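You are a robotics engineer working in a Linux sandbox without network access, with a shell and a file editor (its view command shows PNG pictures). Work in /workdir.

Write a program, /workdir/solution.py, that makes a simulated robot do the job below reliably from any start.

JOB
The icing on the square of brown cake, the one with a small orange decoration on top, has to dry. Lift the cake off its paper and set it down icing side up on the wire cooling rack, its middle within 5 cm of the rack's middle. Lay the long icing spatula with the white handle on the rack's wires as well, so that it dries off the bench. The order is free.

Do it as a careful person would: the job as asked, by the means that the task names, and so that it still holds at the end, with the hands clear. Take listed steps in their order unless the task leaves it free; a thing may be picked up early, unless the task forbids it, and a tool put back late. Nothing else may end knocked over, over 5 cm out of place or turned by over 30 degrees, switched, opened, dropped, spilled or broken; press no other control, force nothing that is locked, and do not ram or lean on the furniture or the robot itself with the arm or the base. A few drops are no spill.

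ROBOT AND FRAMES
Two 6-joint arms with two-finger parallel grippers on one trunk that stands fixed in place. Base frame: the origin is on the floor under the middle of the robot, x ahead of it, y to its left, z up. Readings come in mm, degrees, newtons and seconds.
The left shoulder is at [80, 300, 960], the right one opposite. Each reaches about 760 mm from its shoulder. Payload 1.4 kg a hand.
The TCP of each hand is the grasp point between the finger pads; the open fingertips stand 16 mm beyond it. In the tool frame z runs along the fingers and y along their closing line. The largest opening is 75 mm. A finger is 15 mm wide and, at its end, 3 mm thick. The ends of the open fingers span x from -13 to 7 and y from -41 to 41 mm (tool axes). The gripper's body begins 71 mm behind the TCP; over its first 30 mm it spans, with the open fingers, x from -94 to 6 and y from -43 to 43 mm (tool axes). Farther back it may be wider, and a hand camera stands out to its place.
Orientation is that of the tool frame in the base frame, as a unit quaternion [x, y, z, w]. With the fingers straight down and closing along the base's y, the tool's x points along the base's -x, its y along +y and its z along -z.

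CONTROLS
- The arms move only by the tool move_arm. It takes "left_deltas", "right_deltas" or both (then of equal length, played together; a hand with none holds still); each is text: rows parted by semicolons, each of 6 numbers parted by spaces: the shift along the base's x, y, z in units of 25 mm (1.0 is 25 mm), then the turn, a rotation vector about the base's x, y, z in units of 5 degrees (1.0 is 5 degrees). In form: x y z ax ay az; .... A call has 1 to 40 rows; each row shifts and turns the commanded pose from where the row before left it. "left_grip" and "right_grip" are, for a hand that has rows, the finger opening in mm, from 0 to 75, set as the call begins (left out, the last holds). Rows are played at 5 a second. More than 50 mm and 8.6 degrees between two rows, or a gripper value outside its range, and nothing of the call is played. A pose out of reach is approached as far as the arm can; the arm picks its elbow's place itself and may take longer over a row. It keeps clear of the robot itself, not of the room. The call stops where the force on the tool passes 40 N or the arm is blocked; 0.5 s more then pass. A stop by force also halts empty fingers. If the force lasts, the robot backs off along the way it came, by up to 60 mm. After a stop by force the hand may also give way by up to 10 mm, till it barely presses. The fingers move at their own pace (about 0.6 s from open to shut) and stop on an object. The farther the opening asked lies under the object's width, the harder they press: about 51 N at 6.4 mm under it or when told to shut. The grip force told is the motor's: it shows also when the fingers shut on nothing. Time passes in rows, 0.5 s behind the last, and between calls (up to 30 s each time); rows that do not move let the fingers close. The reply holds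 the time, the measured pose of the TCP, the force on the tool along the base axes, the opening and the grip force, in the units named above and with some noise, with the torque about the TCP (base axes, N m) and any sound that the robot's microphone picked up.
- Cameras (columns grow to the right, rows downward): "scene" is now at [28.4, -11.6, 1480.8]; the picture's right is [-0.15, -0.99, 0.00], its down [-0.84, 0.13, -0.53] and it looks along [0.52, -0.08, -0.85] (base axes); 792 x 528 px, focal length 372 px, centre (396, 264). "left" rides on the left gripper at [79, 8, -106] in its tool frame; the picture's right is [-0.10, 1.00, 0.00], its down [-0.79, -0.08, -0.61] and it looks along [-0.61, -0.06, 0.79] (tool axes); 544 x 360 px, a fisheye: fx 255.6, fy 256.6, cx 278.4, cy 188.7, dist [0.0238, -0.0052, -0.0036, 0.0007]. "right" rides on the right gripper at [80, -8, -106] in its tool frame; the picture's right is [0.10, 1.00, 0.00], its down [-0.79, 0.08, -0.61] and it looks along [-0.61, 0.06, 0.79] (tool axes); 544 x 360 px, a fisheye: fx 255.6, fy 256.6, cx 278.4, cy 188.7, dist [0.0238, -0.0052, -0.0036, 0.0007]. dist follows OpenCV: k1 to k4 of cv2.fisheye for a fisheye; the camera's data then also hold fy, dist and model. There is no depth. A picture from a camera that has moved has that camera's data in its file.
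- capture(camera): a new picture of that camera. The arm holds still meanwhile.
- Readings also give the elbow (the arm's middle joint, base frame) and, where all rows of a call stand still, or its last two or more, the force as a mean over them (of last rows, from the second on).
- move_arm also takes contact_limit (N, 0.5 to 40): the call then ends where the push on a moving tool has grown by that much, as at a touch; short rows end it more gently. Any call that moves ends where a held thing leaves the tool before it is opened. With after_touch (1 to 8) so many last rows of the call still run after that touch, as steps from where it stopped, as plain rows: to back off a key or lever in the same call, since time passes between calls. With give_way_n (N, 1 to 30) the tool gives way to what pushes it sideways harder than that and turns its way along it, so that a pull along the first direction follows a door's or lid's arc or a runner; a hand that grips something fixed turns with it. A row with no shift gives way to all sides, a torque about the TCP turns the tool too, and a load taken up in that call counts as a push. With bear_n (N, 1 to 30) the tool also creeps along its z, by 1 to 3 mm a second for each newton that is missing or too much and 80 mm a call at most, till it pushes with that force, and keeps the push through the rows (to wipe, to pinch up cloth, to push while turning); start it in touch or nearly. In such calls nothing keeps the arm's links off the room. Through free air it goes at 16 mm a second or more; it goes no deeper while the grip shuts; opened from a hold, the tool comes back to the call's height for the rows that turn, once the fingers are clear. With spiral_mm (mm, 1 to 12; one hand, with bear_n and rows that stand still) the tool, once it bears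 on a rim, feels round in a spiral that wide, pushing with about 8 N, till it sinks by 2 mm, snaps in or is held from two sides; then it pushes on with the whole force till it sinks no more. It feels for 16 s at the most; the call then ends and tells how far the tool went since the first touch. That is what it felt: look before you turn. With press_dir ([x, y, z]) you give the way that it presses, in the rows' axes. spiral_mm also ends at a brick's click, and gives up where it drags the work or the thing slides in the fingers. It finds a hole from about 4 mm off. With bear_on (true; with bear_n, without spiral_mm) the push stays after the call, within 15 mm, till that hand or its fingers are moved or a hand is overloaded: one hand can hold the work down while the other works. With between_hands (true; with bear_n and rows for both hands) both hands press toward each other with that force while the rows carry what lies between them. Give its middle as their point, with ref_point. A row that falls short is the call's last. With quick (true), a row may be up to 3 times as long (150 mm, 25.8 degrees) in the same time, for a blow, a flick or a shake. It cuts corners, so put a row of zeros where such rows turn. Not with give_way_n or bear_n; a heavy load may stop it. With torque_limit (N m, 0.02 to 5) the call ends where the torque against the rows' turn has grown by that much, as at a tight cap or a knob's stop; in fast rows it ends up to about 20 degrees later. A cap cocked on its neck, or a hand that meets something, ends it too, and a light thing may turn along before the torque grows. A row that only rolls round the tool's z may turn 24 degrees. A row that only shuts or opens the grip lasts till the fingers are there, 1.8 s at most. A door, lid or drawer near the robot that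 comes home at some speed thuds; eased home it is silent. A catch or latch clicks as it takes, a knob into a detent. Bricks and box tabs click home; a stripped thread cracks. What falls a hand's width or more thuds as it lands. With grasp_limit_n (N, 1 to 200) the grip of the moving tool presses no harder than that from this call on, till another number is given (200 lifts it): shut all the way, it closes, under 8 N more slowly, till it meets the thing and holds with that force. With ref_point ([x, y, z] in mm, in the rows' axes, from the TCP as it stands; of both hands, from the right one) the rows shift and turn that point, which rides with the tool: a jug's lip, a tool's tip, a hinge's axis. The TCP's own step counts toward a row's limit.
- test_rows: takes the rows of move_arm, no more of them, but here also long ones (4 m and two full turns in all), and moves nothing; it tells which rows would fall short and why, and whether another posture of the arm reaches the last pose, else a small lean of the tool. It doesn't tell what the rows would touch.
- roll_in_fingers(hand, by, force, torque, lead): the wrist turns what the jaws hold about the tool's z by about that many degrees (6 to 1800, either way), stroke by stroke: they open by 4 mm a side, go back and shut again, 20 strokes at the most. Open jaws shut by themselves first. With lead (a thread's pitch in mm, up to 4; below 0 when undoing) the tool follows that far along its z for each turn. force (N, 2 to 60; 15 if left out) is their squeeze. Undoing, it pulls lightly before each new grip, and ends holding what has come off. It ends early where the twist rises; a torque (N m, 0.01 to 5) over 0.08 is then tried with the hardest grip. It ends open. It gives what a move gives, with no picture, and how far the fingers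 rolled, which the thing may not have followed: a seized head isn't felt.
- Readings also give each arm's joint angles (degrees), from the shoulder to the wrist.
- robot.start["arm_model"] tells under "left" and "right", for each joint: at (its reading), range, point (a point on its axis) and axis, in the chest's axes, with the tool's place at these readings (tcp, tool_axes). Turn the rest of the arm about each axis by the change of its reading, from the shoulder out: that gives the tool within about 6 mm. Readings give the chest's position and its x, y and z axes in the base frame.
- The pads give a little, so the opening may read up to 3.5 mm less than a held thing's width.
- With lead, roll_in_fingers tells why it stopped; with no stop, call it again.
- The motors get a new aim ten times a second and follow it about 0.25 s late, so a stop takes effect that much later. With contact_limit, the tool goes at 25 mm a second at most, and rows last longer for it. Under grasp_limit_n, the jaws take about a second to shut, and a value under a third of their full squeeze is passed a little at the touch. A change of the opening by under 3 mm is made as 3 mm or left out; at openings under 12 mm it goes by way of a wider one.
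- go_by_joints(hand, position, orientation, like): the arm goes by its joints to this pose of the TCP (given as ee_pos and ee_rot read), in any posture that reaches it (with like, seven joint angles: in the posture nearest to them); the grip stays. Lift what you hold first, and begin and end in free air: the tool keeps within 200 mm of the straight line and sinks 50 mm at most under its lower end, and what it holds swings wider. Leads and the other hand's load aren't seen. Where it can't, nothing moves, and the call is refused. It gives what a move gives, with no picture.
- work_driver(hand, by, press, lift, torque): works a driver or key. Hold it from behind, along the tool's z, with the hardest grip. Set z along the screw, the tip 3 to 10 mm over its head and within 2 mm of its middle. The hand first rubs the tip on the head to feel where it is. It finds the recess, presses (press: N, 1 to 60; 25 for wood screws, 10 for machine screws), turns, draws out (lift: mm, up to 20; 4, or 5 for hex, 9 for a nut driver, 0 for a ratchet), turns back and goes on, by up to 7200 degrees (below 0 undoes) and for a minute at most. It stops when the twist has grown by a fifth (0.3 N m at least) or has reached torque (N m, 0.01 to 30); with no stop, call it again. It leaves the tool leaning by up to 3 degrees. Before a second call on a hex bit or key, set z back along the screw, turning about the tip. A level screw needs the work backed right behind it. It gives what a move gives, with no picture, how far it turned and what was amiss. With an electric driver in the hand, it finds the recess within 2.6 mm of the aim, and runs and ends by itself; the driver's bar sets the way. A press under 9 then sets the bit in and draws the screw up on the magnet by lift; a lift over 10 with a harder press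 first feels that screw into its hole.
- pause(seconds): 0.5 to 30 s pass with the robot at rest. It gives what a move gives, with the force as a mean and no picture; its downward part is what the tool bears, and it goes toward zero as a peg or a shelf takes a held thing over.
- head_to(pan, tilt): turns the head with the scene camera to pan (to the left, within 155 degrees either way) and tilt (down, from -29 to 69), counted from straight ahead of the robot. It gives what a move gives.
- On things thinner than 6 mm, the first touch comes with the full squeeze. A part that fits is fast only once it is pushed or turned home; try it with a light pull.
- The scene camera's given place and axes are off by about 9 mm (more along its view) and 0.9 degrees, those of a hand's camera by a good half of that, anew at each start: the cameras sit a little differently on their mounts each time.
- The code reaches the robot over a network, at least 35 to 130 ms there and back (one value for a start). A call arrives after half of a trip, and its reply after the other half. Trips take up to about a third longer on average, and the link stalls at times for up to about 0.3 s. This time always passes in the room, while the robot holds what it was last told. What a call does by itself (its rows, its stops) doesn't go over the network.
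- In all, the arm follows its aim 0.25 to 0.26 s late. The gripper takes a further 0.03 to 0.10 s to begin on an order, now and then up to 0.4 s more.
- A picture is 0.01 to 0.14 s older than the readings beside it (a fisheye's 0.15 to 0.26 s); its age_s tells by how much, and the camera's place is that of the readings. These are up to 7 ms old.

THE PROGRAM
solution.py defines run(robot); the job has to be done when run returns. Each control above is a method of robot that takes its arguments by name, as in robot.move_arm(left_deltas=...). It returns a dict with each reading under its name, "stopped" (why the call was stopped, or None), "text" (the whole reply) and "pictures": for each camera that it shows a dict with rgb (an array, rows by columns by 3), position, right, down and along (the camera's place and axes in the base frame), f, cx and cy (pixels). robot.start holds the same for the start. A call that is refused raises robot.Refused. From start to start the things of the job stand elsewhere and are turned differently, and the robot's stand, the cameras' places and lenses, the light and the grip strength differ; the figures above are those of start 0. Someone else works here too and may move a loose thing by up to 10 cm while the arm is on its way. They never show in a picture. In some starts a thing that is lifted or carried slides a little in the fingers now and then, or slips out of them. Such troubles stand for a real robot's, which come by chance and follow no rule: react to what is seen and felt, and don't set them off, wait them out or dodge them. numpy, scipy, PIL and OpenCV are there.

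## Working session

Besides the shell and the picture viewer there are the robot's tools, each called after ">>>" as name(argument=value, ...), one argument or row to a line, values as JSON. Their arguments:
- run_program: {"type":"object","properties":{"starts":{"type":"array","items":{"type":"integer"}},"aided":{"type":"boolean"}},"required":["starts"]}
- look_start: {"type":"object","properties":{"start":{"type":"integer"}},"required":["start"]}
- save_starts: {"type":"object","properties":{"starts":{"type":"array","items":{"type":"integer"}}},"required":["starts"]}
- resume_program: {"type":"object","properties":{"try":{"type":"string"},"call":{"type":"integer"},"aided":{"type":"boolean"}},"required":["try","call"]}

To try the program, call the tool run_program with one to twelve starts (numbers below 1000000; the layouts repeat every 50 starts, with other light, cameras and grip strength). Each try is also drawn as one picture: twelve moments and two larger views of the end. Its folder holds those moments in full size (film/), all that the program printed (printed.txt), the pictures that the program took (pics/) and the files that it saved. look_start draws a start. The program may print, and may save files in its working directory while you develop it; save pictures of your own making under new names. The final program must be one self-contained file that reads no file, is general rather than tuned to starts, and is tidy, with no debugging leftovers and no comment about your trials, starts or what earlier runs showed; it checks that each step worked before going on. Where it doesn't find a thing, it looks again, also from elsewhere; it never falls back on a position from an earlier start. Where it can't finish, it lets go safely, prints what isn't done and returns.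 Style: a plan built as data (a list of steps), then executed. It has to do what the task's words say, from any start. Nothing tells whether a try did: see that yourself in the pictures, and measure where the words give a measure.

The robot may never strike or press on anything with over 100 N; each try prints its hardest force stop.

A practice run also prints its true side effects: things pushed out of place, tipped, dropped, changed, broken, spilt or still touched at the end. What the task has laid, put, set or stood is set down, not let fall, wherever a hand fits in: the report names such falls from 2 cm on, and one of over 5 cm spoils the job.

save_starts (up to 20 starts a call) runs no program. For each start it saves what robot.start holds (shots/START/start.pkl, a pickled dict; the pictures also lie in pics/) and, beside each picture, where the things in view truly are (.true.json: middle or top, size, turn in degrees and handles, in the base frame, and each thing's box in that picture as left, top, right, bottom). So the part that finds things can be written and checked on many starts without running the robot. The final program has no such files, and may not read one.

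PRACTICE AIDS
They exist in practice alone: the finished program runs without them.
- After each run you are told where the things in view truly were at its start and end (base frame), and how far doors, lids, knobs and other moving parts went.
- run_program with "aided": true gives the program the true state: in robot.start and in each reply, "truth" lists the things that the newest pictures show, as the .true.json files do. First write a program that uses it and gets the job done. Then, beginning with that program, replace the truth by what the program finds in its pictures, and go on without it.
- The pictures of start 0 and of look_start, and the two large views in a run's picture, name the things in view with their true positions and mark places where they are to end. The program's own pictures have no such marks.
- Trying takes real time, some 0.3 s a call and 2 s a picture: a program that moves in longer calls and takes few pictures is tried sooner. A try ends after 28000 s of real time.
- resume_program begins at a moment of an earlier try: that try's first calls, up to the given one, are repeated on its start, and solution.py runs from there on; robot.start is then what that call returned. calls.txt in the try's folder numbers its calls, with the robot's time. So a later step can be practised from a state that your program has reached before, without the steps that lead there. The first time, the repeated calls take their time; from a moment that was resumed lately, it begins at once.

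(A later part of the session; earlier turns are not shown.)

```bash
cd /workdir; cat dev/p_cam.py dev/p_scene.py
```

```text
# ----------------------------------------------------------------- cameras

class View:
    """A picture together with the camera's place and lens."""

    def __init__(self, picture):
        self.rgb = picture["rgb"].astype(np.float32)
        self.position = np.array(picture["position"], float)
        self.axes = np.array([picture["right"], picture["down"], picture["along"]], float)
        self.focal = np.array([picture["f"], picture.get("fy", picture["f"])])
        self.centre = np.array([picture["cx"], picture["cy"]]) - 0.5
        self.dist = picture["dist"] if picture.get("model") == "fisheye" else None

    def project(self, points):
        local = (np.asarray(points) - self.position) @ self.axes.T
        radius = np.maximum(np.hypot(local[..., 0], local[..., 1]), 1e-9)
        if self.dist is None:
            scale = 1 / np.maximum(local[..., 2], 1.0)
        else:
            angle = np.arctan2(radius, local[..., 2])
            scale = angle * np.polyval([*self.dist[::-1], 1.0], angle ** 2) / radius
        return self.centre + self.focal * local[..., :2] * scale[..., None]


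def sample(image, pixels):
    """Interpolated values of an image at (column, row) places; zero outside it."""
    flat = np.asarray(pixels, np.float32).reshape(-1, pixels.shape[-2], 2)
    values = cv2.remap(image, flat, None, cv2.INTER_LINEAR)
    return values.reshape(pixels.shape[:-1] + image.shape[2:])


def ramp(values, zero, one):
    return np.clip((values - zero) / (one - zero), 0, 1).astype(np.float32)


# ------------------------------------------- finding things from the head

Place = namedtuple("Place", "pos yaw score roll", defaults=[1.0, 0.0])


def outside(place, half, points):
    """How far points lie outside a thing's rectangle; below zero if they are inside."""
    excess = np.abs((points - place.pos) @ turn(place.yaw * UP))[..., :2] - half
    return np.linalg.norm(np.maximum(excess, 0), axis=-1) + np.minimum(excess.max(axis=-1), 0)


def along(place, distances):
    """Points on a thing's long axis."""
    return place.pos + np.multiply.outer(distances, heading(place.yaw))


def apart(a, b):
    return np.hypot(a[0] - b[0], a[1] - b[1])


def top_view(view, image, centre, radii, cell, z):
    """An image as seen from above on the level z; rows run along x, columns along y."""
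    x, y = np.meshgrid(*(centre[i] + cell * np.arange(-radii[i], radii[i] + 1) for i in (0, 1)), indexing="ij")
    return sample(image, view.project(np.dstack([x, y, np.full_like(x, z)])))


def closed(image, size):
    """An image with its dark gaps under `size` pixels filled."""
    return cv2.morphologyEx(image, cv2.MORPH_CLOSE, np.ones((size, size)))


def opened(image, size):
    """An image without its bright lines under `size` pixels."""
    return -closed(-image, size)


class Overview:
    """A head-camera picture, searched with flat templates of the three things.

    A template is a list of layers (colour map, height, patches); a patch
    (x0, x1, y0, y1, weight) adds the map's weighted mean over that rectangle.
    """

    WORKSPACE = (np.array([650.0, 0.0, BENCH_Z]), (310.0, 600.0))       # its middle and half size

    def __init__(self, view):
        self.view = view
        red, blue = view.rgb[..., 0], view.rgb[..., 2]
        grey = (blue + 2) / (red + 8)
        bench = top_view(view, np.dstack([red, grey]), self.WORKSPACE[0], (30, 30), 10.0, BENCH_Z)
        wooden = (bench[..., 1] < 0.33) & (bench[..., 0] > 60)
        light = np.median(bench[..., 0][wooden]) if wooden.any() else 200.0
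        level = red / light
        self.pale = ramp(grey, 0.35, 0.55) * ramp(level, 0.6, 0.85)
        self.dark = ramp(level, 0.6, 0.42)
        self.steel = opened(self.dark * ramp(grey, 0.15, 0.3), 5)
        self.crumb = closed(ramp(level, 0.85, 0.65) * ramp(grey, 0.35, 0.22), 3)
        self.orange = ramp(level, 0.7, 0.95) * ramp(blue / (closed(blue, 21) + 1), 0.85, 0.65) * closed(self.pale, 21)
        glint = (blue - opened(blue, 5)) / light
        wire = ramp(closed(glint, 7), 0.08, 0.2)
        self.wire_not_wood = wire - (1 - wire) * ramp(grey, 0.45, 0.3)
        self.glint = ramp(glint, 0.05, 0.3)

    def match(self, layers, centre, span, cell, yaws):
        """Best place of a template within `span` of a centre, among some yaws."""
        size = max(np.hypot(x, y) for layer in layers for p in layer[2] for x in p[:2] for y in p[2:4])
        half, reach = int(size / cell) + 2, np.divide(span, cell).astype(int)
        x, y = np.mgrid[-half:half + 1, -half:half + 1].astype(np.float32) * cell
        maps = [top_view(self.view, image, centre, half + reach, cell, centre[2] + z) for image, z, _ in layers]
        best = Place(centre, 0.0, -np.inf)
        for yaw in yaws:
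            cos, sin, _ = heading(yaw).astype(np.float32)
            u, v = cos * x + sin * y, cos * y - sin * x
            score = 0
            for seen, (_, _, patches) in zip(maps, layers):
                kernel = 0
                for x0, x1, y0, y1, weight in patches:
                    depth = np.minimum(np.minimum(u - x0, x1 - u), np.minimum(v - y0, y1 - v))
                    patch = ramp(depth, -cell / 2, cell / 2)
                    kernel = kernel + patch * np.float32(weight / patch.sum())
                score = score + cv2.matchTemplate(seen, kernel, cv2.TM_CCORR)
            if score.max() > best.score:
                offset = np.unravel_index(score.argmax(), score.shape) - reach
                best = Place(centre + cell * np.r_[offset, 0], wrap(yaw), float(score.max()))
        return best

    def refine(self, layers, place):
        return self.match(layers, place.pos, (10, 10), 1.5, place.yaw + np.arange(-5, 5.5))

    def search(self, layers, yaws, rack=None):
        """Search the workspace; what is seen over the rack stands on the rack's level."""
        place = self.match(layers, *self.WORKSPACE, 4.0, yaws)
        eye = self.view.position
        raised = eye + (place.pos - eye) * (RACK_Z - eye[2]) / (BENCH_Z - eye[2])
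        if rack and outside(rack, RACK_HALF, raised) < 0:
            place = place._replace(pos=raised)
        return self.refine(layers, place)

    def rack(self):
        (a, b), z = RACK_HALF, RACK_Z - BENCH_Z
        layers = [(self.wire_not_wood, z, [(-a, a, -b, b, 0.5), *frame(a, b, 0, 20, -0.25)]),
                  (self.glint, z, frame(a, b, -5, 1, 0.25))]
        place = self.search(layers, range(0, 180, 4))
        return place._replace(pos=at_height(place.pos, RACK_Z))

    def spatula(self, rack, lie):
        ends = [(x, x + 15, -9, 9, -0.05) for x in (HANDLE_SPAN[0] - 22, HANDLE_SPAN[1] + 10)]
        image, half = (self.dark, 3) if lie.aside else (self.steel, SPATULA_HALF[1] - 2)
        layers = [(opened(self.pale, 5), (lie.rear + lie.front) / 2 - 3, bar(HANDLE_SPAN, 0, lie.half - 2, 0.6) + ends),
                  (image, (lie.heel + lie.tip) / 2, bar((0, SPATULA_HALF[0]), lie.aside, half, 0.4))]
        return self.search(layers, range(0, 360, 4), rack)

    def cake(self, rack):
        a, b = CAKE_HALF
        layers = [(self.pale, CAKE_HEIGHT, frame(a, b, -14, 0, 0.5) + frame(a, b, 3, 11, -0.15)),
                  (self.orange, DECORATION_HEIGHT, [(-10, 10, -10, 10, 0.3)]),
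                  (self.crumb, 0.75 * CRUMB_HEIGHT, frame(a, b, -4, 4, 0.3)),
                  (self.crumb, 0.25 * CRUMB_HEIGHT, frame(a, b, -4, 4, 0.3) + [(-10, 10, -10, 10, -0.3)])]
        return self.search(layers, range(0, 180, 6), rack)


def bar(span, y, half, weight):
    """A patch along the x axis, set off against one on either side."""
    return [(*span, y - half, y + half, weight),
            (*span, y + 19, y + 34, -weight / 2), (*span, y - 34, y - 19, -weight / 2)]


def frame(a, b, inner, outer, weight):
    """Four patches along a rectangle's sides, from `inner` to `outer` mm outside it."""
    return [(a + inner, a + outer, -b, b, weight / 4), (-a - outer, -a - inner, -b, b, weight / 4),
            (-a, a, b + inner, b + outer, weight / 4), (-a, a, -b - outer, -b - inner, weight / 4)]


class Head:
    """The head camera, whose mounting error is learnt from what the hands measure."""

    GAZES = [(0, 46), (-20, 52), (20, 52), (0, 62), (0, 34)]
    MOUNT_SPREAD = np.array([6.0, 6.0, 9.0, 0.7, 0.7, 0.7])

    def __init__(self, robot):
        self.robot, self.gaze = robot, None
        self.mount, self.cov = np.zeros(6), np.diag(self.MOUNT_SPREAD ** 2)

    def view(self, picture, mount):
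        view = View(picture)
        view.position += mount[:3] @ view.axes
        view.axes = turn(mount[3:]) @ view.axes
        return view

    def overview(self, gaze=GAZES[0]):
        if gaze != self.gaze:
            self.robot.head_to(pan=gaze[0], tilt=gaze[1])
            self.gaze = gaze
        self.picture = self.robot.capture(camera="scene")["pictures"]["scene"]
        return Overview(self.view(self.picture, self.mount))

    def learn(self, seen, measured):
        """Take in that a point which the head put at `seen` is at `measured` for a hand."""
        measured = at_height(measured, seen[2])
        now = self.view(self.picture, self.mount)
        slopes = np.array([self.view(self.picture, self.mount + nudge).project(measured) - now.project(measured)
                           for nudge in 0.1 * np.eye(6)]).T / 0.1
        surprise = now.project(seen) - now.project(measured)
        weight = np.linalg.inv(slopes @ self.cov @ slopes.T + 2.0 ** 2 * np.eye(2))
        if surprise @ weight @ surprise < 4.0 ** 2:
            gain = self.cov @ slopes.T @ weight
            self.mount, self.cov = self.mount + gain @ surprise, self.cov - gain @ slopes @ self.cov
```

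```bash
cd /workdir; cat dev/p_hand.py
```

```text
# --------------------------------------- fitting outlines in hand pictures

# How the colour changes across an edge, from inside a thing to outside it.
BRIGHTER = (0.6, 0.6, 0.2)
LESS_BROWN = (0.2, 0.6, 0.8)
LESS_ORANGE = (-0.7, 0.6, 0.6)
LESS_PALE = (0.2, -0.2, -1.0)
ANY_CHANGE = (0.0, 0.0, 0.0)

Edge = namedtuple("Edge", "start end inside change slack")     # slack: mm it may lie off the model


class Outline:
    """Points along model edges, as they appear in a picture."""

    def __init__(self, edges, to_pixels, spacing=3.0):
        rows = []
        for number, edge in enumerate(edges):
            start, end = np.array(edge.start, float), np.array(edge.end, float)
            length = np.linalg.norm(end - start)
            count = max(1, round(length / spacing))
            rows += [(start + (end - start) * (i + 0.5) / count, (end - start) / length, number, *edge[2:])
                     for i in range(count)]
        self.points, tangents, numbers, inside, self.change, self.slack = map(np.array, zip(*rows))
        order = np.arange(len(rows))
        neighbours = (numbers == numbers[:, None]) & (np.abs(order - order[:, None]) <= 2)
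        self.smooth = neighbours / neighbours.sum(axis=0)
        self.pixels = to_pixels(self.points)
        normals = (to_pixels(self.points + tangents) - self.pixels) @ [[0, 1], [-1, 0]]
        lengths = np.linalg.norm(normals, axis=1) + 1e-9
        normals, self.weights = normals / lengths[:, None], np.minimum(lengths / np.median(lengths), 1)
        self.votes = self.weights / (0.5 + self.slack) / np.bincount(numbers)[numbers] ** 0.8
        self.normals = normals * np.sign(np.sum(normals * (self.pixels - to_pixels(inside)), axis=1))[:, None]

    def contrast(self, image, shifts, gap):
        """Expected colour change across each point, for each shift of the points."""
        outer, inner = (sample(image, self.pixels + shifts + s * gap * self.normals) for s in (1, -1))
        rise = np.where(self.change.any(axis=1), np.sum((outer - inner) * self.change, axis=-1),
                        0.7 * np.linalg.norm(outer - inner, axis=-1))
        return rise / (30 + 0.25 * (outer + inner).mean(axis=-1))

    def score(self, image, shifts=0.0, gap=2.0):
        found = np.tanh(2 * self.contrast(image, shifts, gap) @ self.smooth)
        return np.average(found, axis=-1, weights=self.votes)

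    def best_shift(self, image, span):
        steps = np.arange(-span, span + 1, 2.0)
        shifts = np.stack(np.meshgrid(steps, steps), axis=-1).reshape(-1, 1, 2)
        return shifts[self.score(cv2.GaussianBlur(image, (0, 0), 2), shifts, 4.0).argmax(), 0]

    def offsets(self, image, reach):
        """How far outward the picture's edge lies from each point, and how clear it is."""
        steps = np.arange(-reach, reach + 0.1, 0.25)
        contrast = self.contrast(image, steps[:, None, None] * self.normals, 1.25) @ self.smooth
        best = (contrast * np.exp(-0.5 * (steps / reach) ** 2)[:, None]).argmax(axis=0)
        return steps[best], ramp(contrast[best, np.arange(len(best))], 0.08, 0.3)


class Estimate:
    """Pose parameters with their covariance, improved by fitting edges in pictures."""

    def __init__(self, mean, spread):
        self.mean, self.cov = np.array(mean, float), np.diag(np.square(spread))
        self.share = 0.8                 # of the outline, found in the last picture
        self.score = 0.0                 # the contrast along it, summed over all pictures

    def loosen(self, spread):
        self.cov = self.cov + np.diag(np.square(spread))

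    def fit(self, image, edges, project, span, shifts, needed):
        """Update from one picture if the `needed` share of the outline is found in it.

        edges(params) lists the model's visible edges; project(params, points) draws them.
        The search covers `span` pixels, and starts from each of the position's `shifts`.
        """
        starts = [self.mean + np.pad(shift, (0, len(self.mean) - 3)) for shift in shifts]
        fits = [self.refine(start, image, edges, project, span) for start in starts]
        score, self.share, mean, cov = max(fits, key=lambda fit: fit[0])
        self.score += score
        if self.share >= needed:
            self.mean, self.cov = mean, cov
        return self.share >= needed

    def refine(self, params, image, edges, project, span):
        """Return the score, share found, parameters and covariance of the fit nearest to `params`."""
        prior = np.linalg.inv(self.cov)
        for reach in (None, 9, 7, 5, 4, 3, 3):
            outline = Outline(edges(params), lambda points: project(params, points))
            if reach is None:
                offsets = outline.normals @ outline.best_shift(image, span)
                clear, noise = 1.0, 1.0
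            else:
                offsets, clear = outline.offsets(image, reach)
                noise = 0.15 * reach + 1.3 * outline.slack
            moved = [project(params + nudge, outline.points) for nudge in 0.1 * np.eye(len(params))]
            slopes = np.sum((np.array(moved) - outline.pixels) * outline.normals, axis=2).T / 0.1
            step, misfit = np.zeros(len(params)), 0.0
            for _ in range(5):
                weights = outline.weights * clear / (noise ** 2 + misfit ** 2) / 3
                information = prior + slopes.T @ (slopes * weights[:, None])
                step = np.linalg.solve(information, slopes.T @ (weights * offsets) + prior @ (self.mean - params))
                misfit = offsets - slopes @ step
            params = params + step
        shown = np.all((outline.pixels > 3) & (outline.pixels < np.array(image.shape[1::-1]) - 4), axis=1)
        found = shown * clear * (np.abs(misfit) < 1.5 * noise)
        share = outline.votes @ found / max(outline.votes @ shown, 0.2 * outline.votes.sum())
        return outline.score(image), share, params, np.linalg.inv(information)


FINGER_INNER = [(7, 0, 16), (-6, 0, 15), (-40, 0, -35)]
FINGER_OUTER = [(7, 0, 16), (7, 2.5, 16), (7, 7.3, -11), (7, 17.4, -35)]


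def finger_edges(opening):
    """Outline of the fingers in the tool frame, as the hand's camera sees them."""
    edges = []
    for sign in (1, -1):
        def placed(point):
            return np.array([point[0], sign * (point[1] + opening / 2), point[2]])
        for line in (FINGER_INNER, FINGER_OUTER):
            edges += [Edge(placed(a), placed(b), placed((3, 2, -15)), BRIGHTER, 0.2) for a, b in zip(line, line[1:])]
    return edges


def cake_edges(eye, foot_slack):
    """Outline of the cake, in its own frame, as seen from `eye`."""
    a, b = CAKE_HALF
    corners = np.array([(a, b, 0), (-a, b, 0), (-a, -b, 0), (a, -b, 0)])
    facing = [eye[1] > b, eye[0] < -a, eye[1] < -b, eye[0] > a]
    top, crumb, middle = CAKE_HEIGHT * UP, CRUMB_HEIGHT * UP, CAKE_HEIGHT / 2 * UP
    edges = []
    for i in range(4):
        start, end = corners[i], corners[(i + 1) % 4]
        if facing[i]:
            edges.append(Edge(start, end, middle, LESS_BROWN, foot_slack))
            edges.append(Edge(start + crumb, end + crumb, start, LESS_BROWN, 2.0))
        if facing[i] != (eye[2] > CAKE_HEIGHT):
            edges.append(Edge(start + top, end + top, middle, ANY_CHANGE, 0.8))
        if facing[i] != facing[i - 1]:
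            edges.append(Edge(start, start + crumb, middle, LESS_BROWN, 0.5))
    centre, radii = DECORATION_HEIGHT * UP, np.array(DECORATION_RADII)
    sight = (centre - eye) / radii
    side = heading(bearing(sight) - 90)
    rise = np.cross(side, sight / np.linalg.norm(sight))
    arc = [centre + radii * (np.cos(t) * side + np.sin(t) * rise) for t in np.radians(np.arange(-30, 211, 30))]
    return edges + [Edge(p, q, centre, LESS_ORANGE, 4.0) for p, q in zip(arc, arc[1:])]


def spatula_edges(eye, lie):
    """Outline of the spatula, in its own frame, as seen from an `eye` above it."""
    (rear, front), (length, half) = HANDLE_SPAN, SPATULA_HALF
    heel, tip = np.array([0, lie.aside, lie.heel]), np.array([length, lie.aside, lie.tip])
    handle, blade = ((rear + front) / 2, 0, (lie.rear + lie.front) / 2), (heel + tip) / 2
    across = half * (UP if lie.aside else heading(90))
    butt, top, end = 3 if eye[0] < rear else lie.rear + 2, lie.front + 4, lie.half - 4
    edges = [Edge((rear, -end, butt), (rear, end, butt), handle, LESS_PALE, 2.0),
             Edge((front, -end, top), (front, end, top), handle, LESS_PALE, 1.0),
             Edge(tip - across / 2, tip + across / 2, blade, BRIGHTER, 1.0)]
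    line = np.linspace(heel, tip, 12)[1:-1]
    if eye[0] < front and not lie.aside:         # the handle hides the nearer part of the blade
        slopes = (line[:-2, 2] - eye[2]) / (line[:-2, 0] - eye[0])
        line = line[np.sum(slopes < (top - eye[2]) / (front - eye[0])):]
    for sign in (1, -1):
        edges += [Edge((rear, sign * lie.half, lie.rear), (front, sign * lie.half, lie.front), handle, LESS_PALE, 1.2),
                  Edge(line[0] + sign * across, line[-1] + sign * across, blade, BRIGHTER, 0.4)]
    return edges


class Hand(Arm):
    """An arm with the camera on its gripper."""

    mount_shift = None

    def view(self):
        """A new picture, its camera placed in the tool frame by where the fingers appear."""
        view = View(self.robot.capture(camera=self.side)["pictures"][self.side])
        view.position, view.axes = (view.position - self.pos) @ self.rot, view.axes @ self.rot
        if self.mount_shift is None:
            shift = Estimate(np.zeros(3), [5.0, 5.0, 5.0])
            found = shift.fit(view.rgb, lambda _: finger_edges(self.width),
                              lambda by, points: view.project(points + by),
                              span=26, shifts=np.outer([-14, -7, 0, 7, 14], view.axes[2]), needed=0.65)
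            require(found, f"the {self.side} camera does not show the fingers")
            self.mount_shift = shift.mean
        view.position = view.position - self.mount_shift
        return view


# A grip in a thing's own frame: the fingers point toward yaw and stop `back` mm short of `at`.
Grip = namedtuple("Grip", "at yaw pitch back")


class Sighting(Estimate):
    """Where a thing is for one hand.

    The parameters are its position, its lean and yaw, and the turn by which the
    tool's true axes differ from the arm's readings. edges(eye, variant) is its outline.
    """

    DRIFT = np.array([1.5, 1.5, 1.5, 0.1, 0.1, 0.3, 0.4, 0.4, 0.4])

    def __init__(self, hand, place, edges=None, variant=None):
        super().__init__([*place.pos, 0, 0, place.yaw, 0, 0, 0], [20, 20, 10, 0.3, 0.3, 3, 2, 3, 2])
        self.hand, self.level, self.edges, self.variant = hand, place.pos[2], edges, variant

    @staticmethod
    def axes(params):
        return turn([0, 0, params[5]]) @ turn([params[3], params[4], 0])

    @property
    def place(self):
        return Place(at_height(self.mean, self.level), self.mean[5])

    def moved_to(self, place):
        moved = copy(self)
        moved.mean = np.r_[place.pos + (self.mean[2] - self.level) * UP, place.roll, 0, place.yaw, self.mean[6:]]
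        moved.level = place.pos[2]
        return moved

    def look(self, view, span):
        """Fit the thing in the hand's picture, within `span` pixels of where it is expected."""
        hand = self.hand

        def project(params, points):
            return view.project((points @ self.axes(params).T + params[:3] - hand.pos) @ hand.rot @ turn(params[6:]))

        def sight(params):
            return params[:3] - hand.pos - hand.rot @ turn(params[6:]) @ view.position

        def edges(params):
            return self.edges(-sight(params) @ self.axes(params), self.variant)

        self.loosen(self.DRIFT)
        deeper, aside = 0.06 * sight(self.mean), span / 3 * hand.rot[:, 1]
        shifts = [np.zeros(3), deeper, -deeper, aside, -aside]
        return self.fit(view.rgb, edges, project, span, shifts, np.clip(0.7 * self.share, 0.5, 0.62))

    def tool_pose(self, grip, back=0.0, up=0.0):
        """The readings at which the hand truly has this grip, or stands off from it."""
        axes = self.axes(self.mean)
        pos = self.mean[:3] + axes @ (grip.at - (grip.back + back) * heading(grip.yaw)) + up * UP
        return pos, axes @ tool_axes(grip.yaw, grip.pitch) @ turn(self.mean[6:]).T

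    def reaches(self, grip, back=0.0, up=0.0):
        return self.hand.reaches(*self.tool_pose(grip, back, up))

    def shortfall(self, grip, back=0.0, up=0.0):
        """How much farther back the hand has to stay to be within the arm's reach."""
        return next((more for more in range(120) if self.reaches(grip, back + more, up)), np.inf)
```

```bash
cd /workdir; cat dev/p_task.py
```

```text
# --------------------------------------------------------------- the steps

Score = namedtuple("Score", "enough sure")
Way = namedtuple("Way", "cost sighting grip route")       # route: the places that a thing passes, to its last
Fingers = namedtuple("Fingers", "open shut squeeze least most")     # least, most: their width on a good hold


class Job:
    """The robot's parts, and where the head last saw the things (None: not found).

    A thing that has fallen into its place does not count as placed: it is set down anew.
    """

    SCORES = {"rack": Score(0.35, 0.45), "cake": Score(0.72, 0.8), "spatula": Score(0.6, 0.7)}

    def __init__(self, robot):
        self.head = Head(robot)
        self.hands = [Hand(robot, "left"), Hand(robot, "right")]
        self.places = dict.fromkeys(self.SCORES)
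        self.draw_left = MOST_DRAW
        self.handled = {}                # for each thing that has been lifted: whether it was then set down

    def lies(self):
        """How the spatula may lie by now."""
        return SPATULA_LIES if "spatula" in self.handled else SPATULA_LIES[:1]

    def find(self, name, overview):
        if name == "rack":
            return overview.rack()
        if name == "cake":
            return overview.cake(self.places["rack"])
        return max((overview.spatula(self.places["rack"], lie) for lie in self.lies()), key=lambda place: place.score)

    def survey(self):
        """Clear the view and look for everything afresh, from one gaze after another until all is seen clearly."""
        self.places = dict.fromkeys(self.SCORES)
        for hand in self.hands:
            hand.park()
        to_beat = {name: enough for name, (enough, _) in self.SCORES.items()}
        for gaze in self.head.GAZES:
            overview = self.head.overview(gaze)
            for name in to_beat:
                place = self.find(name, overview)
                if place.score > to_beat[name]:
                    self.places[name], to_beat[name] = place, place.score
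            to_beat = {name: score for name, score in to_beat.items() if score < self.SCORES[name].sure}
            if not to_beat:
                break

    def glance(self, *names):
        """Look once, past the working arm. Return the things that are seen clearly, or dimly where they were."""
        overview, seen = self.head.overview(), {}
        for name in names:
            place, before = self.find(name, overview), self.places[name]
            if place.score > self.SCORES[name].sure:
                seen[name] = self.places[name] = place
            elif before and apart(place.pos, before.pos) < 5:
                seen[name] = before
        return seen

    def floor(self, point):
        """The height of what lies under a point or close beside it."""
        rack, spatula = self.places["rack"], self.places["spatula"]
        if spatula and outside(spatula, SPATULA_HALF, point) < 25:
            return spatula.pos[2] + SPATULA_HEIGHT
        return RACK_Z if outside(rack, RACK_HALF, point) < 20 else BENCH_Z

    def cake_is_placed(self):
        rack, cake = self.places["rack"], self.places["cake"]
        return bool(rack and cake and self.handled.get("cake", True) and apart(rack.pos, cake.pos) < 42)

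    def spatula_is_placed(self):
        rack, cake, spatula = (self.places[name] for name in ("rack", "cake", "spatula"))
        return bool(rack and spatula and self.handled.get("spatula", True)
                    and np.all(spatula_margins(spatula, rack, cake) > (-15, 10, -110, 0, -np.inf)))


def spatula_margins(spatula, rack, cake):
    """How far its butt, heel and tip lie within the rack's rim, and it and the fingers on it from the cake."""
    within = -outside(rack, RACK_HALF, along(spatula, [-SPATULA_HALF[0], 0.0, SPATULA_HALF[0]]))
    if cake is None:
        return np.r_[within, np.inf, np.inf]
    line = np.r_[SPATULA_BALANCE, SPATULA_LINE]
    away = outside(cake, CAKE_HALF, along(spatula, line))
    return np.r_[within, away.min() - SPATULA_HALF[1], away[0] - FINGER_ROOM]


class Transfer:
    """The steps that moving the cake and moving the spatula have in common.

    A subclass gives the thing's NAME, WEIGHT, edges and their variants(), the VIEWS (back, up)
    from which to measure it, how the FINGERS treat it, and the ways() to move it.
    """

    def __init__(self, job):
        self.job = job
        self.hand = self.sighting = self.grip = self.route = None
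        self.holding = False

    def pose(self, back=0.0, up=0.0):
        return self.sighting.tool_pose(self.grip, back, up)

    def stand_off(self, back, up=0.0):
        """The pose `back` mm short of the grip's point, or as near to that as the arm reaches."""
        back -= self.grip.back
        more = self.sighting.shortfall(self.grip, back, up)
        return self.pose(back + (more if np.isfinite(more) else 0.0), up)

    def look(self, span, rivals=None):
        """Take a picture with the hand, and go by the sighting that its pictures bear out best."""
        view = self.hand.view()
        borne_out = [sighting for sighting in rivals or [self.sighting] if sighting.look(view, span)]
        require(borne_out, f"the hand's camera does not show the {self.NAME} where it was")
        self.sighting = max(borne_out, key=lambda sighting: sighting.score)

    def views(self, sighting, grip):
        return [(back, up) for back, up in self.VIEWS if np.isfinite(sighting.shortfall(grip, back - grip.back, up))]

    def choose(self, ways):
        way = min(ways, key=lambda way: way.cost, default=None)
        require(way, f"no hand can bring the {self.NAME} onto the rack")
        self.hand, self.sighting, self.grip, self.route = way.sighting.hand, way.sighting, way.grip, way.route

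    def choose_hand(self):
        """Pick the hand and its side of the thing from the head's view, giving its reach 50 mm of doubt."""
        for name in ("rack", self.NAME):
            require(self.job.places[name], f"the {name} is not to be seen")
        sightings = [Sighting(hand, self.job.places[self.NAME]) for hand in self.job.hands]
        self.choose(way for sighting, yaw in product(sightings, (0, 180)) for way in self.ways(sighting, yaw, 50))

    def measure(self):
        """Find the thing with the hand's camera, and bring the head's view into line with that."""
        first, *others = self.views(self.sighting, self.grip)
        pos, rot = self.stand_off(*first)
        self.hand.travel(self.hand.above(pos, rot, TRAVEL_Z - pos[2]), rot)
        self.hand.settle(pos, rot)
        rivals = [Sighting(self.hand, self.sighting.place, self.edges, variant) for variant in self.variants()]
        rivals[0].score += 0.15          # the first variant is the likeliest
        self.look(60, rivals)
        seen, at_first = self.job.glance(self.NAME), self.sighting.place
        for view in others:
            self.hand.settle(*self.stand_off(*view))
            self.look(20, rivals)
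        if seen and apart(at_first.pos, self.sighting.place.pos) < 20:
            self.job.head.learn(seen[self.NAME].pos, self.sighting.place.pos)
        self.job.glance("rack", "cake", "spatula")

    def choose_way(self):
        """Settle on the grip and the route, now that the hand has measured the thing."""
        self.choose(self.ways(self.sighting, self.grip.yaw, 0))

    def take(self):
        self.hand.grip(self.FINGERS.shut, grasp_limit_n=self.FINGERS.squeeze)
        require(self.FINGERS.least < self.hand.width < self.FINGERS.most,
                f"the fingers have not closed on the {self.NAME}")
        self.holding, self.hand.load = True, self.WEIGHT

    def holds(self):
        return self.holding and self.hand.width > self.FINGERS.shut + 3

    def go_holding(self, up, step):
        self.hand.settle(*self.stand_off(self.grip.back, up), step=step, within=7)
        require(self.holds(), f"the {self.NAME} has slipped out of the fingers")

    def hover(self):
        return HOVER

    def lift(self):
        self.job.handled[self.NAME] = False
        self.go_holding(RACK_Z + self.hover() - self.sighting.level, 5)

    def carry(self):
        for place in self.route:
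            self.sighting = self.sighting.moved_to(place)
            self.go_holding(self.hover(), 14)

    def lower(self, poses):
        """Go down until the hand stays above its aim by more than the lost weight accounts for."""
        for pos, rot in poses:
            self.hand.move(pos, rot, 4)
            if self.hand.pos[2] - pos[2] > 4 + 5 * self.WEIGHT:
                self.holding, self.job.handled[self.NAME] = False, True
                return
        raise Failed(f"nothing bears the {self.NAME}")

    def set_down(self):
        self.lower(self.pose(0.0, up) for up in range(0, -50, -4))

    def let_go(self):
        self.hand.relax()
        self.hand.grip(np.clip(self.hand.width, self.FINGERS.open, OPEN))
        self.hand.rise(45.0, 5.0)

    def give_up(self):
        """Set down what is still held where it is, and get the hand clear."""
        if self.hand is None:
            return
        with suppress(Failed):           # a stop on the way down also means that the thing is borne
            self.hand.play([], still=5)
            if self.holds():
                self.lower([(self.hand.pos - down * UP, self.hand.rot) for down in range(5, 150, 5)])
        self.let_go()


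class CakeTransfer(Transfer):
    """The cake barely fits between the fingers, and it may stand at the end of the arm's reach.

    A flatter hand reaches farther, but has to grip higher to keep its camera off the bench.
    """

    NAME, WEIGHT, edges = "cake", 1.5, staticmethod(cake_edges)
    FINGERS = Fingers(open=OPEN, shut=40, squeeze=5, least=49, most=68)
    VIEWS = [(270, 55), (165, 60), (100, 35)]
    GRIPS = {(45, 6): 0, (56, 10): 0.2, (58, 14): 7, (60, 18): 14, (35, 4): 20}      # (pitch, back): cost
    BACK_AT_CORNERS, BACK_TO_LIFT = 46, 27       # the fingertips are past its corners; the hold bears its weight
    NEAR_ENOUGH = 30                             # to the rack's middle

    def variants(self):
        """The cake's foot is sharp on the paper and indistinct on the wires."""
        return [0.4 if self.sighting.level == BENCH_Z else 4.0]

    def hover(self):
        """The farther back the cake is held, the lower its far end hangs."""
        return HOVER + 0.6 * (self.grip.back - 6)

    def grip_at(self, place, yaw, pitch, back):
        """The lowest grip at this pitch for which the camera passes over all that is in its way."""
        behind, _, over = tool_axes(0, pitch) @ CAMERA_IN_TOOL
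        floor = max(self.job.floor(place.pos + (behind - off) * heading(place.yaw + yaw)) for off in (0, 35, 70))
        height = max(24.0, max(floor - place.pos[2], 0) + CAMERA_CLEARANCE - over)
        return Grip(height * UP, yaw, pitch, back)

    def target(self, sighting, grip):
        """The rack's middle, or the nearest place to it from which the other hand can go on."""
        rack, hand = self.job.places["rack"], sighting.hand
        other = Sighting(next(other for other in self.job.hands if other is not hand), rack)
        for offset in sorted(product(range(-144, 145, 8), range(-72, 73, 8), [0]), key=np.linalg.norm):
            pos = rack.pos + turn(rack.yaw * UP) @ offset
            for twist in (0, 15, -15, 30, -30, 45, -45):
                place = Place(pos, bearing(pos - hand.shoulder) + twist - grip.yaw)
                handy = (other.moved_to(Place(pos, place.yaw + error)).reaches(grip, back)
                         for error, back in product((-10, 10), (-25, 90)))
                if (sighting.moved_to(place).reaches(grip, 0.0, 12.0) and self.has_room(place, grip)
                        and (apart(pos, rack.pos) < self.NEAR_ENOUGH or all(handy))):
                    return place
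        return None

    def has_room(self, place, grip):
        spatula = self.job.places["spatula"]
        return (self.grip_at(place, *grip[1:]).at[2] <= grip.at[2]
                and (spatula is None or outside(spatula, SPATULA_HALF, place.pos) > 60))

    def ways(self, sighting, yaw, doubt):
        """Yield a way for each grip that reaches the rack, and the cake after a short draw at most."""
        for (pitch, back), cost in self.GRIPS.items():
            grip = self.grip_at(sighting.place, yaw, pitch, back)
            draw = sighting.shortfall(grip)
            if (grip.at[2] < 36 and back + draw - self.job.draw_left < self.BACK_TO_LIFT + doubt
                    and self.views(sighting, grip)):
                target = self.target(sighting, grip)
                if target:
                    miss = apart(target.pos, self.job.places["rack"].pos)
                    cost += (0.008 if sighting.level == BENCH_Z else 0.1) * draw ** 2
                    cost += max(draw - self.job.draw_left, 0) + (miss if miss < self.NEAR_ENOUGH else 60)
                    yield Way(cost, sighting, grip, [target])

    def line_up(self):
        """Centre the open fingers just before the cake's near face."""
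        for tolerance in np.linspace(0.8, 1.8, 8):
            self.hand.settle(*self.stand_off(CAKE_HALF[0] + 23, 1.0), step=6)
            self.look(12)
            error = self.stand_off(CAKE_HALF[0] + 23, 1.0)[0] - self.hand.pos
            if abs(error @ heading(self.sighting.place.yaw + 90)) < tolerance and abs(error[2]) < 4:
                return
        raise Failed("the fingers do not line up with the cake")

    def reach_round(self):
        """Slide the fingers along the cake's sides, checking first that their tips have passed its corners."""
        for back in (self.BACK_AT_CORNERS, self.grip.back):
            before = self.sighting.place.pos
            if back == self.grip.back or apart(self.hand.pos, before) > back + 8:
                self.hand.settle(*self.stand_off(back), step=3)
                self.look(12)
                require(apart(self.sighting.place.pos, before) < 6, "a finger pushes the cake")

    def draw_near(self):
        """If the grip is out of reach, take the cake lightly by its near end and draw it closer."""
        grip = self.grip
        if self.sighting.shortfall(grip) > 12:
            self.grip = self.grip_at(self.sighting.place, grip.yaw, *max(self.GRIPS))
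        self.line_up()
        self.reach_round()
        for _ in range(3):
            place, draw = self.sighting.place, min(self.sighting.shortfall(grip), self.job.draw_left)
            if draw <= min(7, 22 - grip.back):
                break
            self.draw(draw + 8)
            self.reach_round()
            self.job.draw_left = max(self.job.draw_left - apart(place.pos, self.sighting.place.pos), 0)
        require(grip.back + self.sighting.shortfall(grip) < self.BACK_TO_LIFT, "the cake stays out of reach")
        if self.grip is not grip:
            self.grip = grip
            self.reach_round()

    def draw(self, distance):
        """Slide the cake toward the robot, let go and find it again."""
        start, place = self.hand.pos, self.sighting.place
        with suppress(Slipped):          # so shallow a hold does not always count as one
            self.hand.grip(57, grasp_limit_n=3)
        for _ in range(2):
            with suppress(Slipped):
                self.hand.move(start - distance * heading(place.yaw + self.grip.yaw) + 5 * UP, self.hand.rot, 3)
                break
        self.hand.grip(OPEN)
        self.sighting = self.sighting.moved_to(place._replace(pos=place.pos + at_height(self.hand.pos - start, 0)))
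        self.sighting.loosen([5, 2, 0, 0, 0, 3, 0, 0, 0])
        self.look(20)

    def check_rack(self):
        """Follow the rack if it has been moved meanwhile."""
        before = self.job.places["rack"]
        if self.job.glance("rack") and apart(self.job.places["rack"].pos, before.pos) > 12:
            self.route = [self.target(self.sighting, self.grip)]
            require(self.route[0], "the rack is out of reach")
            self.carry()


class SpatulaTransfer(Transfer):
    """The spatula is held at the front of its handle, and laid lengthwise beside the cake."""

    NAME, WEIGHT, edges = "spatula", 0.9, staticmethod(spatula_edges)
    FINGERS = Fingers(open=45, shut=0, squeeze=40, least=17, most=33)
    VIEWS = [(85, 110), (10, 70), (0, 45)]
    LEAST_MARGINS = np.array([15, 25, -85, 15, 10])
    GOOD_MARGINS = np.array([30, 38, 20, 28, 22])

    def variants(self):
        return self.job.lies()

    def targets(self, start):
        """List (cost, place, direction away from the cake), the best first.

        On the rack the blade's tip may stand out. Last come places on the bench
        where the spatula points ahead, to be taken up again with a better grip.
        """
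        rack, cake = self.job.places["rack"], self.job.places["cake"]
        targets = []
        for yaw, aside, ahead in product(rack.yaw + np.arange(0, 360, 6), (78, 90, 104, 125), range(-30, 91, 15)):
            for outward in (heading(yaw + 90), heading(yaw - 90)):
                place = Place(rack.pos + aside * outward + ahead * heading(yaw), yaw)
                margins = spatula_margins(place, rack, cake)
                if np.all(margins > self.LEAST_MARGINS):
                    cost = np.maximum(self.GOOD_MARGINS - margins, 0) @ (3, 3, 2, 5, 3)
                    cost += 0.3 * abs(wrap(yaw - start.yaw)) + 0.05 * apart(start.pos, place.pos)
                    targets.append((cost, place, outward))
        for butt, yaw in product(along(start, [-SPATULA_HALF[0], -80.0, 0.0]), (0, -20, 20)):
            place = Place(at_height(butt + (SPATULA_HALF[0] + 30) * heading(yaw), BENCH_Z), yaw)
            if abs(wrap(start.yaw)) > 45 and outside(rack, RACK_HALF, along(place, SPATULA_LINE)).min() > 40:
                targets.append((1000 + abs(yaw), place, np.zeros(3)))
        return sorted(targets, key=lambda target: target[0])

    def routes(self, start, target, outward):
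        """Yield (cost, places on the way): low, to come in beside the cake, or else over it."""
        for off in (30, 70, 120):
            yield 0.1 * off, [target._replace(pos=target.pos + off * outward)]
        yield 200, [place._replace(pos=at_height(place.pos, RACK_Z + 70)) for place in (start, target)]

    def is_free(self, sighting, grip, route):
        """Whether the arm can follow a route, with the spatula well beside the cake or over it."""
        rack, cake = self.job.places["rack"], self.job.places["cake"]
        gap = min(32, spatula_margins(sighting.place, rack, cake)[3:].min())
        for (start, end), part in product(zip([sighting.place, *route], route), np.linspace(1, 0.1, 12)):
            held = (1 - part) * along(start, grip.at[0]) + part * along(end, grip.at[0])
            yaw = start.yaw + part * wrap(end.yaw - start.yaw)
            place = Place(at_height(held - grip.at[0] * heading(yaw), end.pos[2]), yaw, roll=part * end.roll)
            if not sighting.moved_to(place).reaches(grip, 0.0, HOVER):
                return False
            if end.pos[2] <= RACK_Z and spatula_margins(place, rack, cake)[3:].min() < gap:
                return False
        return True

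    def ways(self, sighting, yaw, doubt):
        """Yield ever better ways. A flatter hand, a grip farther back and a slight roll add reach."""
        start, least = sighting.place, np.inf
        height = (sighting.variant or SPATULA_LIES[0]).grip
        grips = [Grip(np.array([SPATULA_BALANCE - back, 0, height]), yaw, pitch, 0.0)
                 for back in (0, 25) for pitch in (35, 44, 51, 15)]
        grips = [grip for grip in grips if sighting.shortfall(grip, 0.0, 45.0) <= doubt and self.views(sighting, grip)]
        for (cost, place, outward), grip, roll in product(self.targets(start) if grips else [], grips, (0, 10, -10)):
            cost += 0.5 * abs(grip.pitch - 35) + 2 * (SPATULA_BALANCE - grip.at[0]) + 2 * abs(roll) + 0.3 * yaw
            target = place._replace(roll=roll)
            if cost < least and sighting.moved_to(target).reaches(grip, 0.0, HOVER):
                for detour, route in self.routes(start, target, outward):
                    if cost + detour < least and self.is_free(sighting, grip, route):
                        least = cost + detour
                        yield Way(least, sighting, grip, [*route, target])

    def reach_round(self):
        """Look once more, while the camera still sees over the handle, and come down on it."""
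        camera_over = (tool_axes(0, self.grip.pitch) @ CAMERA_IN_TOOL)[2]
        self.hand.settle(*self.pose(0.0, max(25, 50 - camera_over)), step=10)
        self.look(12)
        self.hand.settle(*self.pose(), step=4, grip=55)


# ---------------------------------------------------------------- the plan

Task = namedtuple("Task", "goal is_done transfer steps")

PLAN = [
    Task("the cake stands icing side up on the middle of the rack", Job.cake_is_placed, CakeTransfer,
         ["choose_hand", "measure", "choose_way", "draw_near", "take", "lift", "carry",
          "check_rack", "set_down", "let_go"]),
    Task("the spatula lies on the rack's wires", Job.spatula_is_placed, SpatulaTransfer,
         ["choose_hand", "measure", "choose_way", "reach_round", "take", "lift", "carry", "set_down", "let_go"]),
]
ATTEMPTS = 10


def perform(robot, action):
    """Run one step; tell why, if it fails."""
    try:
        action()
    except (Failed, robot.Refused) as trouble:
        print(f"{action.__name__}: {trouble}")
        return False
    return True


def run(robot):
    job = Job(robot)
    attempts = {task.goal: ATTEMPTS for task in PLAN}
    while True:
        perform(robot, job.survey)
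        task = next((task for task in PLAN if attempts[task.goal] and not task.is_done(job)), None)
        if task is None:
            break
        attempts[task.goal] -= 1
        transfer = task.transfer(job)
        if not all(perform(robot, getattr(transfer, step)) for step in task.steps):
            perform(robot, transfer.give_up)
    for task in PLAN:
        print("done:" if task.is_done(job) else "NOT done:", task.goal)
```

```bash
cd /workdir; cat dev/x_dbg.py dev/x_drop.py dev/ed.py dev/d.sh dev/st.py dev/t34.py dev/lib.py
```

```text
# ---- development logging
np.set_printoptions(precision=1, suppress=True, linewidth=200)
_f = open('dbg.txt', 'w')
def _log(*a): print(*a, file=_f, flush=True)
def _pl(p): return p and f"{p.pos} {p.yaw:.0f} s{p.score:.2f}"
_T = {}
def _wrap(cls, name, after):
    f = getattr(cls, name)
    def g(self, *a, **k):
        r = f(self, *a, **k); after(self, r, *a); return r
    g.__name__ = name; setattr(cls, name, g)
_wrap(Overview, 'rack', lambda s, r, *a: _log('   rack', _pl(r)))
_wrap(Overview, 'cake', lambda s, r, *a: _log('   cake', _pl(r)))
_wrap(Overview, 'spatula', lambda s, r, *a: _log('   spat', _pl(r)))
_wrap(Head, 'learn', lambda s, r, *a: _log('   learn', a[0], a[1], s.mount))
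_wrap(Sighting, 'look', lambda s, r, *a: _log('   look', _N[0], f'{s.share:.2f}', s.mean, 'rel', (s.hand.pos - s.mean[:3]) @ s.axes(s.mean), _T.get('cake' if s.edges is cake_edges else 'tula', '')))
_wrap(Arm, 'move', lambda s, r, *a: _log('      mv', _N[0], s.side[0], a[0], 'err', s.pos - a[0], turn_between(a[1], s.rot), 'el', s.posture[3], 'w', s.width, f'{s.lag[0]:.2f}'))
_wrap(Arm, 'grip', lambda s, r, *a: _log('   grip', a, s.width))
_wrap(Transfer, 'choose', lambda s, r, *a: _log('   way', s.hand.side, s.grip, [_pl(p) for p in s.route]))
_perform = perform
def perform(robot, action):
    _log(action.__name__.upper(), 'call', _N[0], {k: v for k, v in _T.items()} or '')
    _T.clear()
    ok = _perform(robot, action)
    if not ok: _log('FAILED')
    return ok
_N = [0]
class _R:
    def __init__(s, r): s.r = r
    def __getattr__(s, n):
        f = getattr(s.r, n)
        if n in ('start', 'Refused'): return f
        def g(**k):
            _N[0] += 1
            r = f(**k)
            for t in r.get('truth') or []:
                if 'centre' in t and t['name'] in ('pumpkin cake', 'icing spatula', 'cooling rack'): _T[t['name'][-4:]] = t['centre']
            if r.get('stopped'): _log('   STOP', r['stopped'])
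            for l in r['text'].split('\n'):
                if 'sound' in l.lower() or 'heard' in l.lower(): _log('   SOUND', l)
            return r
        return g
_run = run
def run(robot):
    try: _run(_R(robot))
    except Exception as e:
        import traceback; _log(traceback.format_exc()); print('CRASH', repr(e))

_left = {'spatula': 2, 'cake': 0}
_carry = Transfer.carry
def carry(self):
    rng = np.random.default_rng(int(abs(self.hand.pos[0]) * 1000))
    if not _left[self.NAME]: return _carry(self)
    _left[self.NAME] -= 1
    a, b = self.sighting.place, self.route[0]
    part = rng.uniform(0.45, 1.0)
    self.sighting = self.sighting.moved_to(Place(at_height(a.pos + part * (b.pos - a.pos), b.pos[2]), a.yaw + part * wrap(b.yaw - a.yaw)))
    self.go_holding(self.hover(), 14)
    self.hand.grip(OPEN); self.holding = False
    raise Slipped(f'test drop {part:.2f}')
Transfer.carry = carry
def edit(p, *pairs):
    s=open(p).read()
    for a,b in pairs:
        if isinstance(a,tuple): a=s[s.index(a[0]):s.index(a[1],s.index(a[0]))]
        assert s.count(a)==1,(p,a,s.count(a))
        s=s.replace(a,b)
    open(p,'w').write(s)
# usage: d.sh run from to [grep -v pattern]
sed 's/  */ /g; s/\[ /[/g; s/\. / /g; s/\.\]/]/g; s/ \]/]/g; s/\.0,/,/g; s/\.0\]/]/g' /workdir/runs/$1/dbg.txt | sed -n "/$2/,/$3/p" | grep -v -E "${4:-NOTHING}" | cut -c1-140
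import sys,glob,re
for r in sorted(glob.glob(f'runs/{sys.argv[1]}_*'),key=lambda r:int(r.split('start')[1])):
    o=''; sec=''; cake=False; way=''; rel=''
    for l in open(r+'/dbg.txt'):
        l=re.sub(r' +',' ',l).replace('[ ','[')
        if l[0]!=' ':
            sec=l.split()[0]; m=re.search(r"'cake': \[(\d+)\S* (-?\d+)\S* (\d+)",l)
            if cake and sec=='DRAW_NEAR': o+=' |'+way
            if cake and sec=='TAKE': o+=f' rel{rel}'+(f' x{m[1]}' if m else '')
            if cake and m and sec in('CARRY','CHECK_RACK'): o+=f' z{m[3]}'
            if sec=='FAILED': o+=' F'
        if l.startswith(' way'): cake='[-' not in l.split('yaw')[0]; way='p'+re.search(r'pitch=(\d+)',l)[1]
        if l.startswith(' look'): rel=[round(float(v)) for v in re.search(r'rel \[(.*?)\]',l)[1].split()]
        if cake and l.startswith(' grip (4'): o+=f" g{float(l.split()[-1]):.0f}"
        if cake and l.startswith(' mv'):
            w=float(l.split(' w ')[1].split()[0])
            if w<72 and sec in('DRAW_NEAR','LIFT','CARRY'): o+=f" w{w:.0f}({float(re.search(r'err .(.*?)]',l)[1].split()[2]):.0f})"
    print(r.split('start')[1],o)
exec(open('dev/lib.py').read())
np.set_printoptions(precision=0)
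for r,ks in (('035_start121',(-5,-4,-1)),('035_start122',(-1,)),('035_start124',(-5,-2)),('035_start113',(-1,1)),('017_start14',(-1,-4)),('034_start100',(1,-1)),('034_start101',(1,-1))):
    fs=sorted(glob.glob(f'runs/{r}/pics/*scene.png'))
    for k in ks:
        o=Overview(View(loadpic(fs[k]))); rack=o.rack(); t=time.time()
        print(r[4:],k,*[f'{p.pos[:2]}{p.yaw:.0f} {p.score:.2f} |' for p in (o.spatula(rack,l) for l in SPATULA_LIES)],round(time.time()-t,1))
import glob,pickle,json,sys,time
from PIL import Image
for f in ('head','p_arm','p_cam','p_scene','p_hand','p_task'):
    try: src=open(f'/workdir/dev/{f}.py').read()
    except FileNotFoundError: continue
    exec(compile(src,f'/workdir/dev/{f}.py','exec'))
np.set_printoptions(precision=2, suppress=True, linewidth=200)
def logs(pat='00[56]'):
    for f in sorted(glob.glob(f'/workdir/runs/{pat}_start*/log.pkl')):
        D=pickle.load(open(f,'rb')); T={}
        for e in D['log']:
            for t in e['truth'] or []:
                if 'centre' in t: T[t['name']]=t
        yield f.split('/')[-2],{e['tag']:e for e in D['log']},T,D
def shots():
    for s in range(50):
        try: d=pickle.load(open(f'/workdir/shots/{s}/start.pkl','rb'))
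        except FileNotFoundError: continue
        T={}
        for c in ('scene','left','right'):
            for t in json.load(open(f'/workdir/shots/{s}/pics/000_{c}.true.json'))['things']:
                if 'centre' in t: T[t['name']]=t
        yield s,d,T
def grid(ims,cols,out='/workdir/dev/v.png'):
    ims=[np.clip(i,0,255).astype(np.uint8) for i in ims]; ims=[np.dstack([i]*3) if i.ndim==2 else i for i in ims]
    while len(ims)%cols: ims.append(ims[0]*0)
    Image.fromarray(np.vstack([np.hstack(ims[i:i+cols]) for i in range(0,len(ims),cols)])).save(out)
def loadpic(path):
    c=json.load(open(path[:-4]+'.json')); c['rgb']=np.array(Image.open(path).convert('RGB')); return c
def cam_in_tool(s,side):
    d=pickle.load(open(f'/workdir/shots/{s}/start.pkl','rb')); v=View(d['pictures'][side])
    pos=np.array(d[side+'_ee_pos']); rot=Rotation.from_quat(d[side+'_ee_rot']).as_matrix()
    return (v.position-pos)@rot, v.axes@rot
def toolview(path):
    s=int(path.split('_start')[1].split('/')[0]); side='left' if 'left' in path else 'right'
    p,a=cam_in_tool(s,side); v=View(loadpic(path))
    U,_,Vt=np.linalg.svd(v.axes.T@a); rot=U@Vt; pos=v.position-rot@p
    v.position,v.axes=p,a
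    return v,pos,rot
def draw(rgb,px,col=(0,255,0),z=2):
    im=cv2.resize(np.clip(rgb,0,255).astype(np.uint8),None,fx=z,fy=z,interpolation=cv2.INTER_CUBIC) if rgb.shape[1]<600 else rgb
    for p in px: cv2.circle(im,(int((p[0]+.5)*z),int((p[1]+.5)*z)),1,col,-1)
    return im
import re
def looks(run):
    pics=sorted(f for f in glob.glob(run+'/pics/*.png') if 'scene' not in f and '/000_' not in f)
    L=[]; kind=None
    for l in open(run+'/dbg.txt'):
        if l.startswith('   way'): kind=spatula_edges if 'at=array([-' in l.replace(' ','') else cake_edges
        if l.startswith('   grip (4') and L: L[-1]=L[-1][:1]+(-1,)+L[-1][2:]
        m=re.match(r'\s+look (\d+) ([\d.]+) \[(.*?)\]',l)
        if m: L.append((int(m[1]),float(m[2]),np.array(m[3].split(),float),kind))
    return [(f,*l) for f,l in zip(pics,L)] if len(pics)==len(L) else []
class FakeHand:
    def __init__(s,f):
        s.v,s.pos,s.rot=toolview(f); key=f.split('/pics')[0]+f[-8:]
        if key not in FakeHand.m:
            e=Estimate(np.zeros(3),[5,5,5.]); e.fit(s.v.rgb,lambda _:finger_edges(75),lambda p,P:s.v.project(P+p),26,np.outer([-14,-7,0,7,14],s.v.axes[2]),0)
            FakeHand.m[key]=e.mean
            if e.share<.85: print('fingers',f,e.share)
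        s.v.position=s.v.position-FakeHand.m[key]
    m={}
    def view(s): return s.v

def overlay(h,mean,kind,var=None):
    var=var or (0.4 if kind is cake_edges else SPATULA_LIES[0])
    A=Sighting.axes(mean); pr=lambda P: h.v.project((P@A.T+mean[:3]-h.pos)@h.rot@turn(mean[6:]))
    eye=h.pos+h.rot@turn(mean[6:])@h.v.position
    return draw(h.v.rgb,Outline(kind((eye-mean[:3])@A,var),pr).pixels)[::-1,::-1]
```

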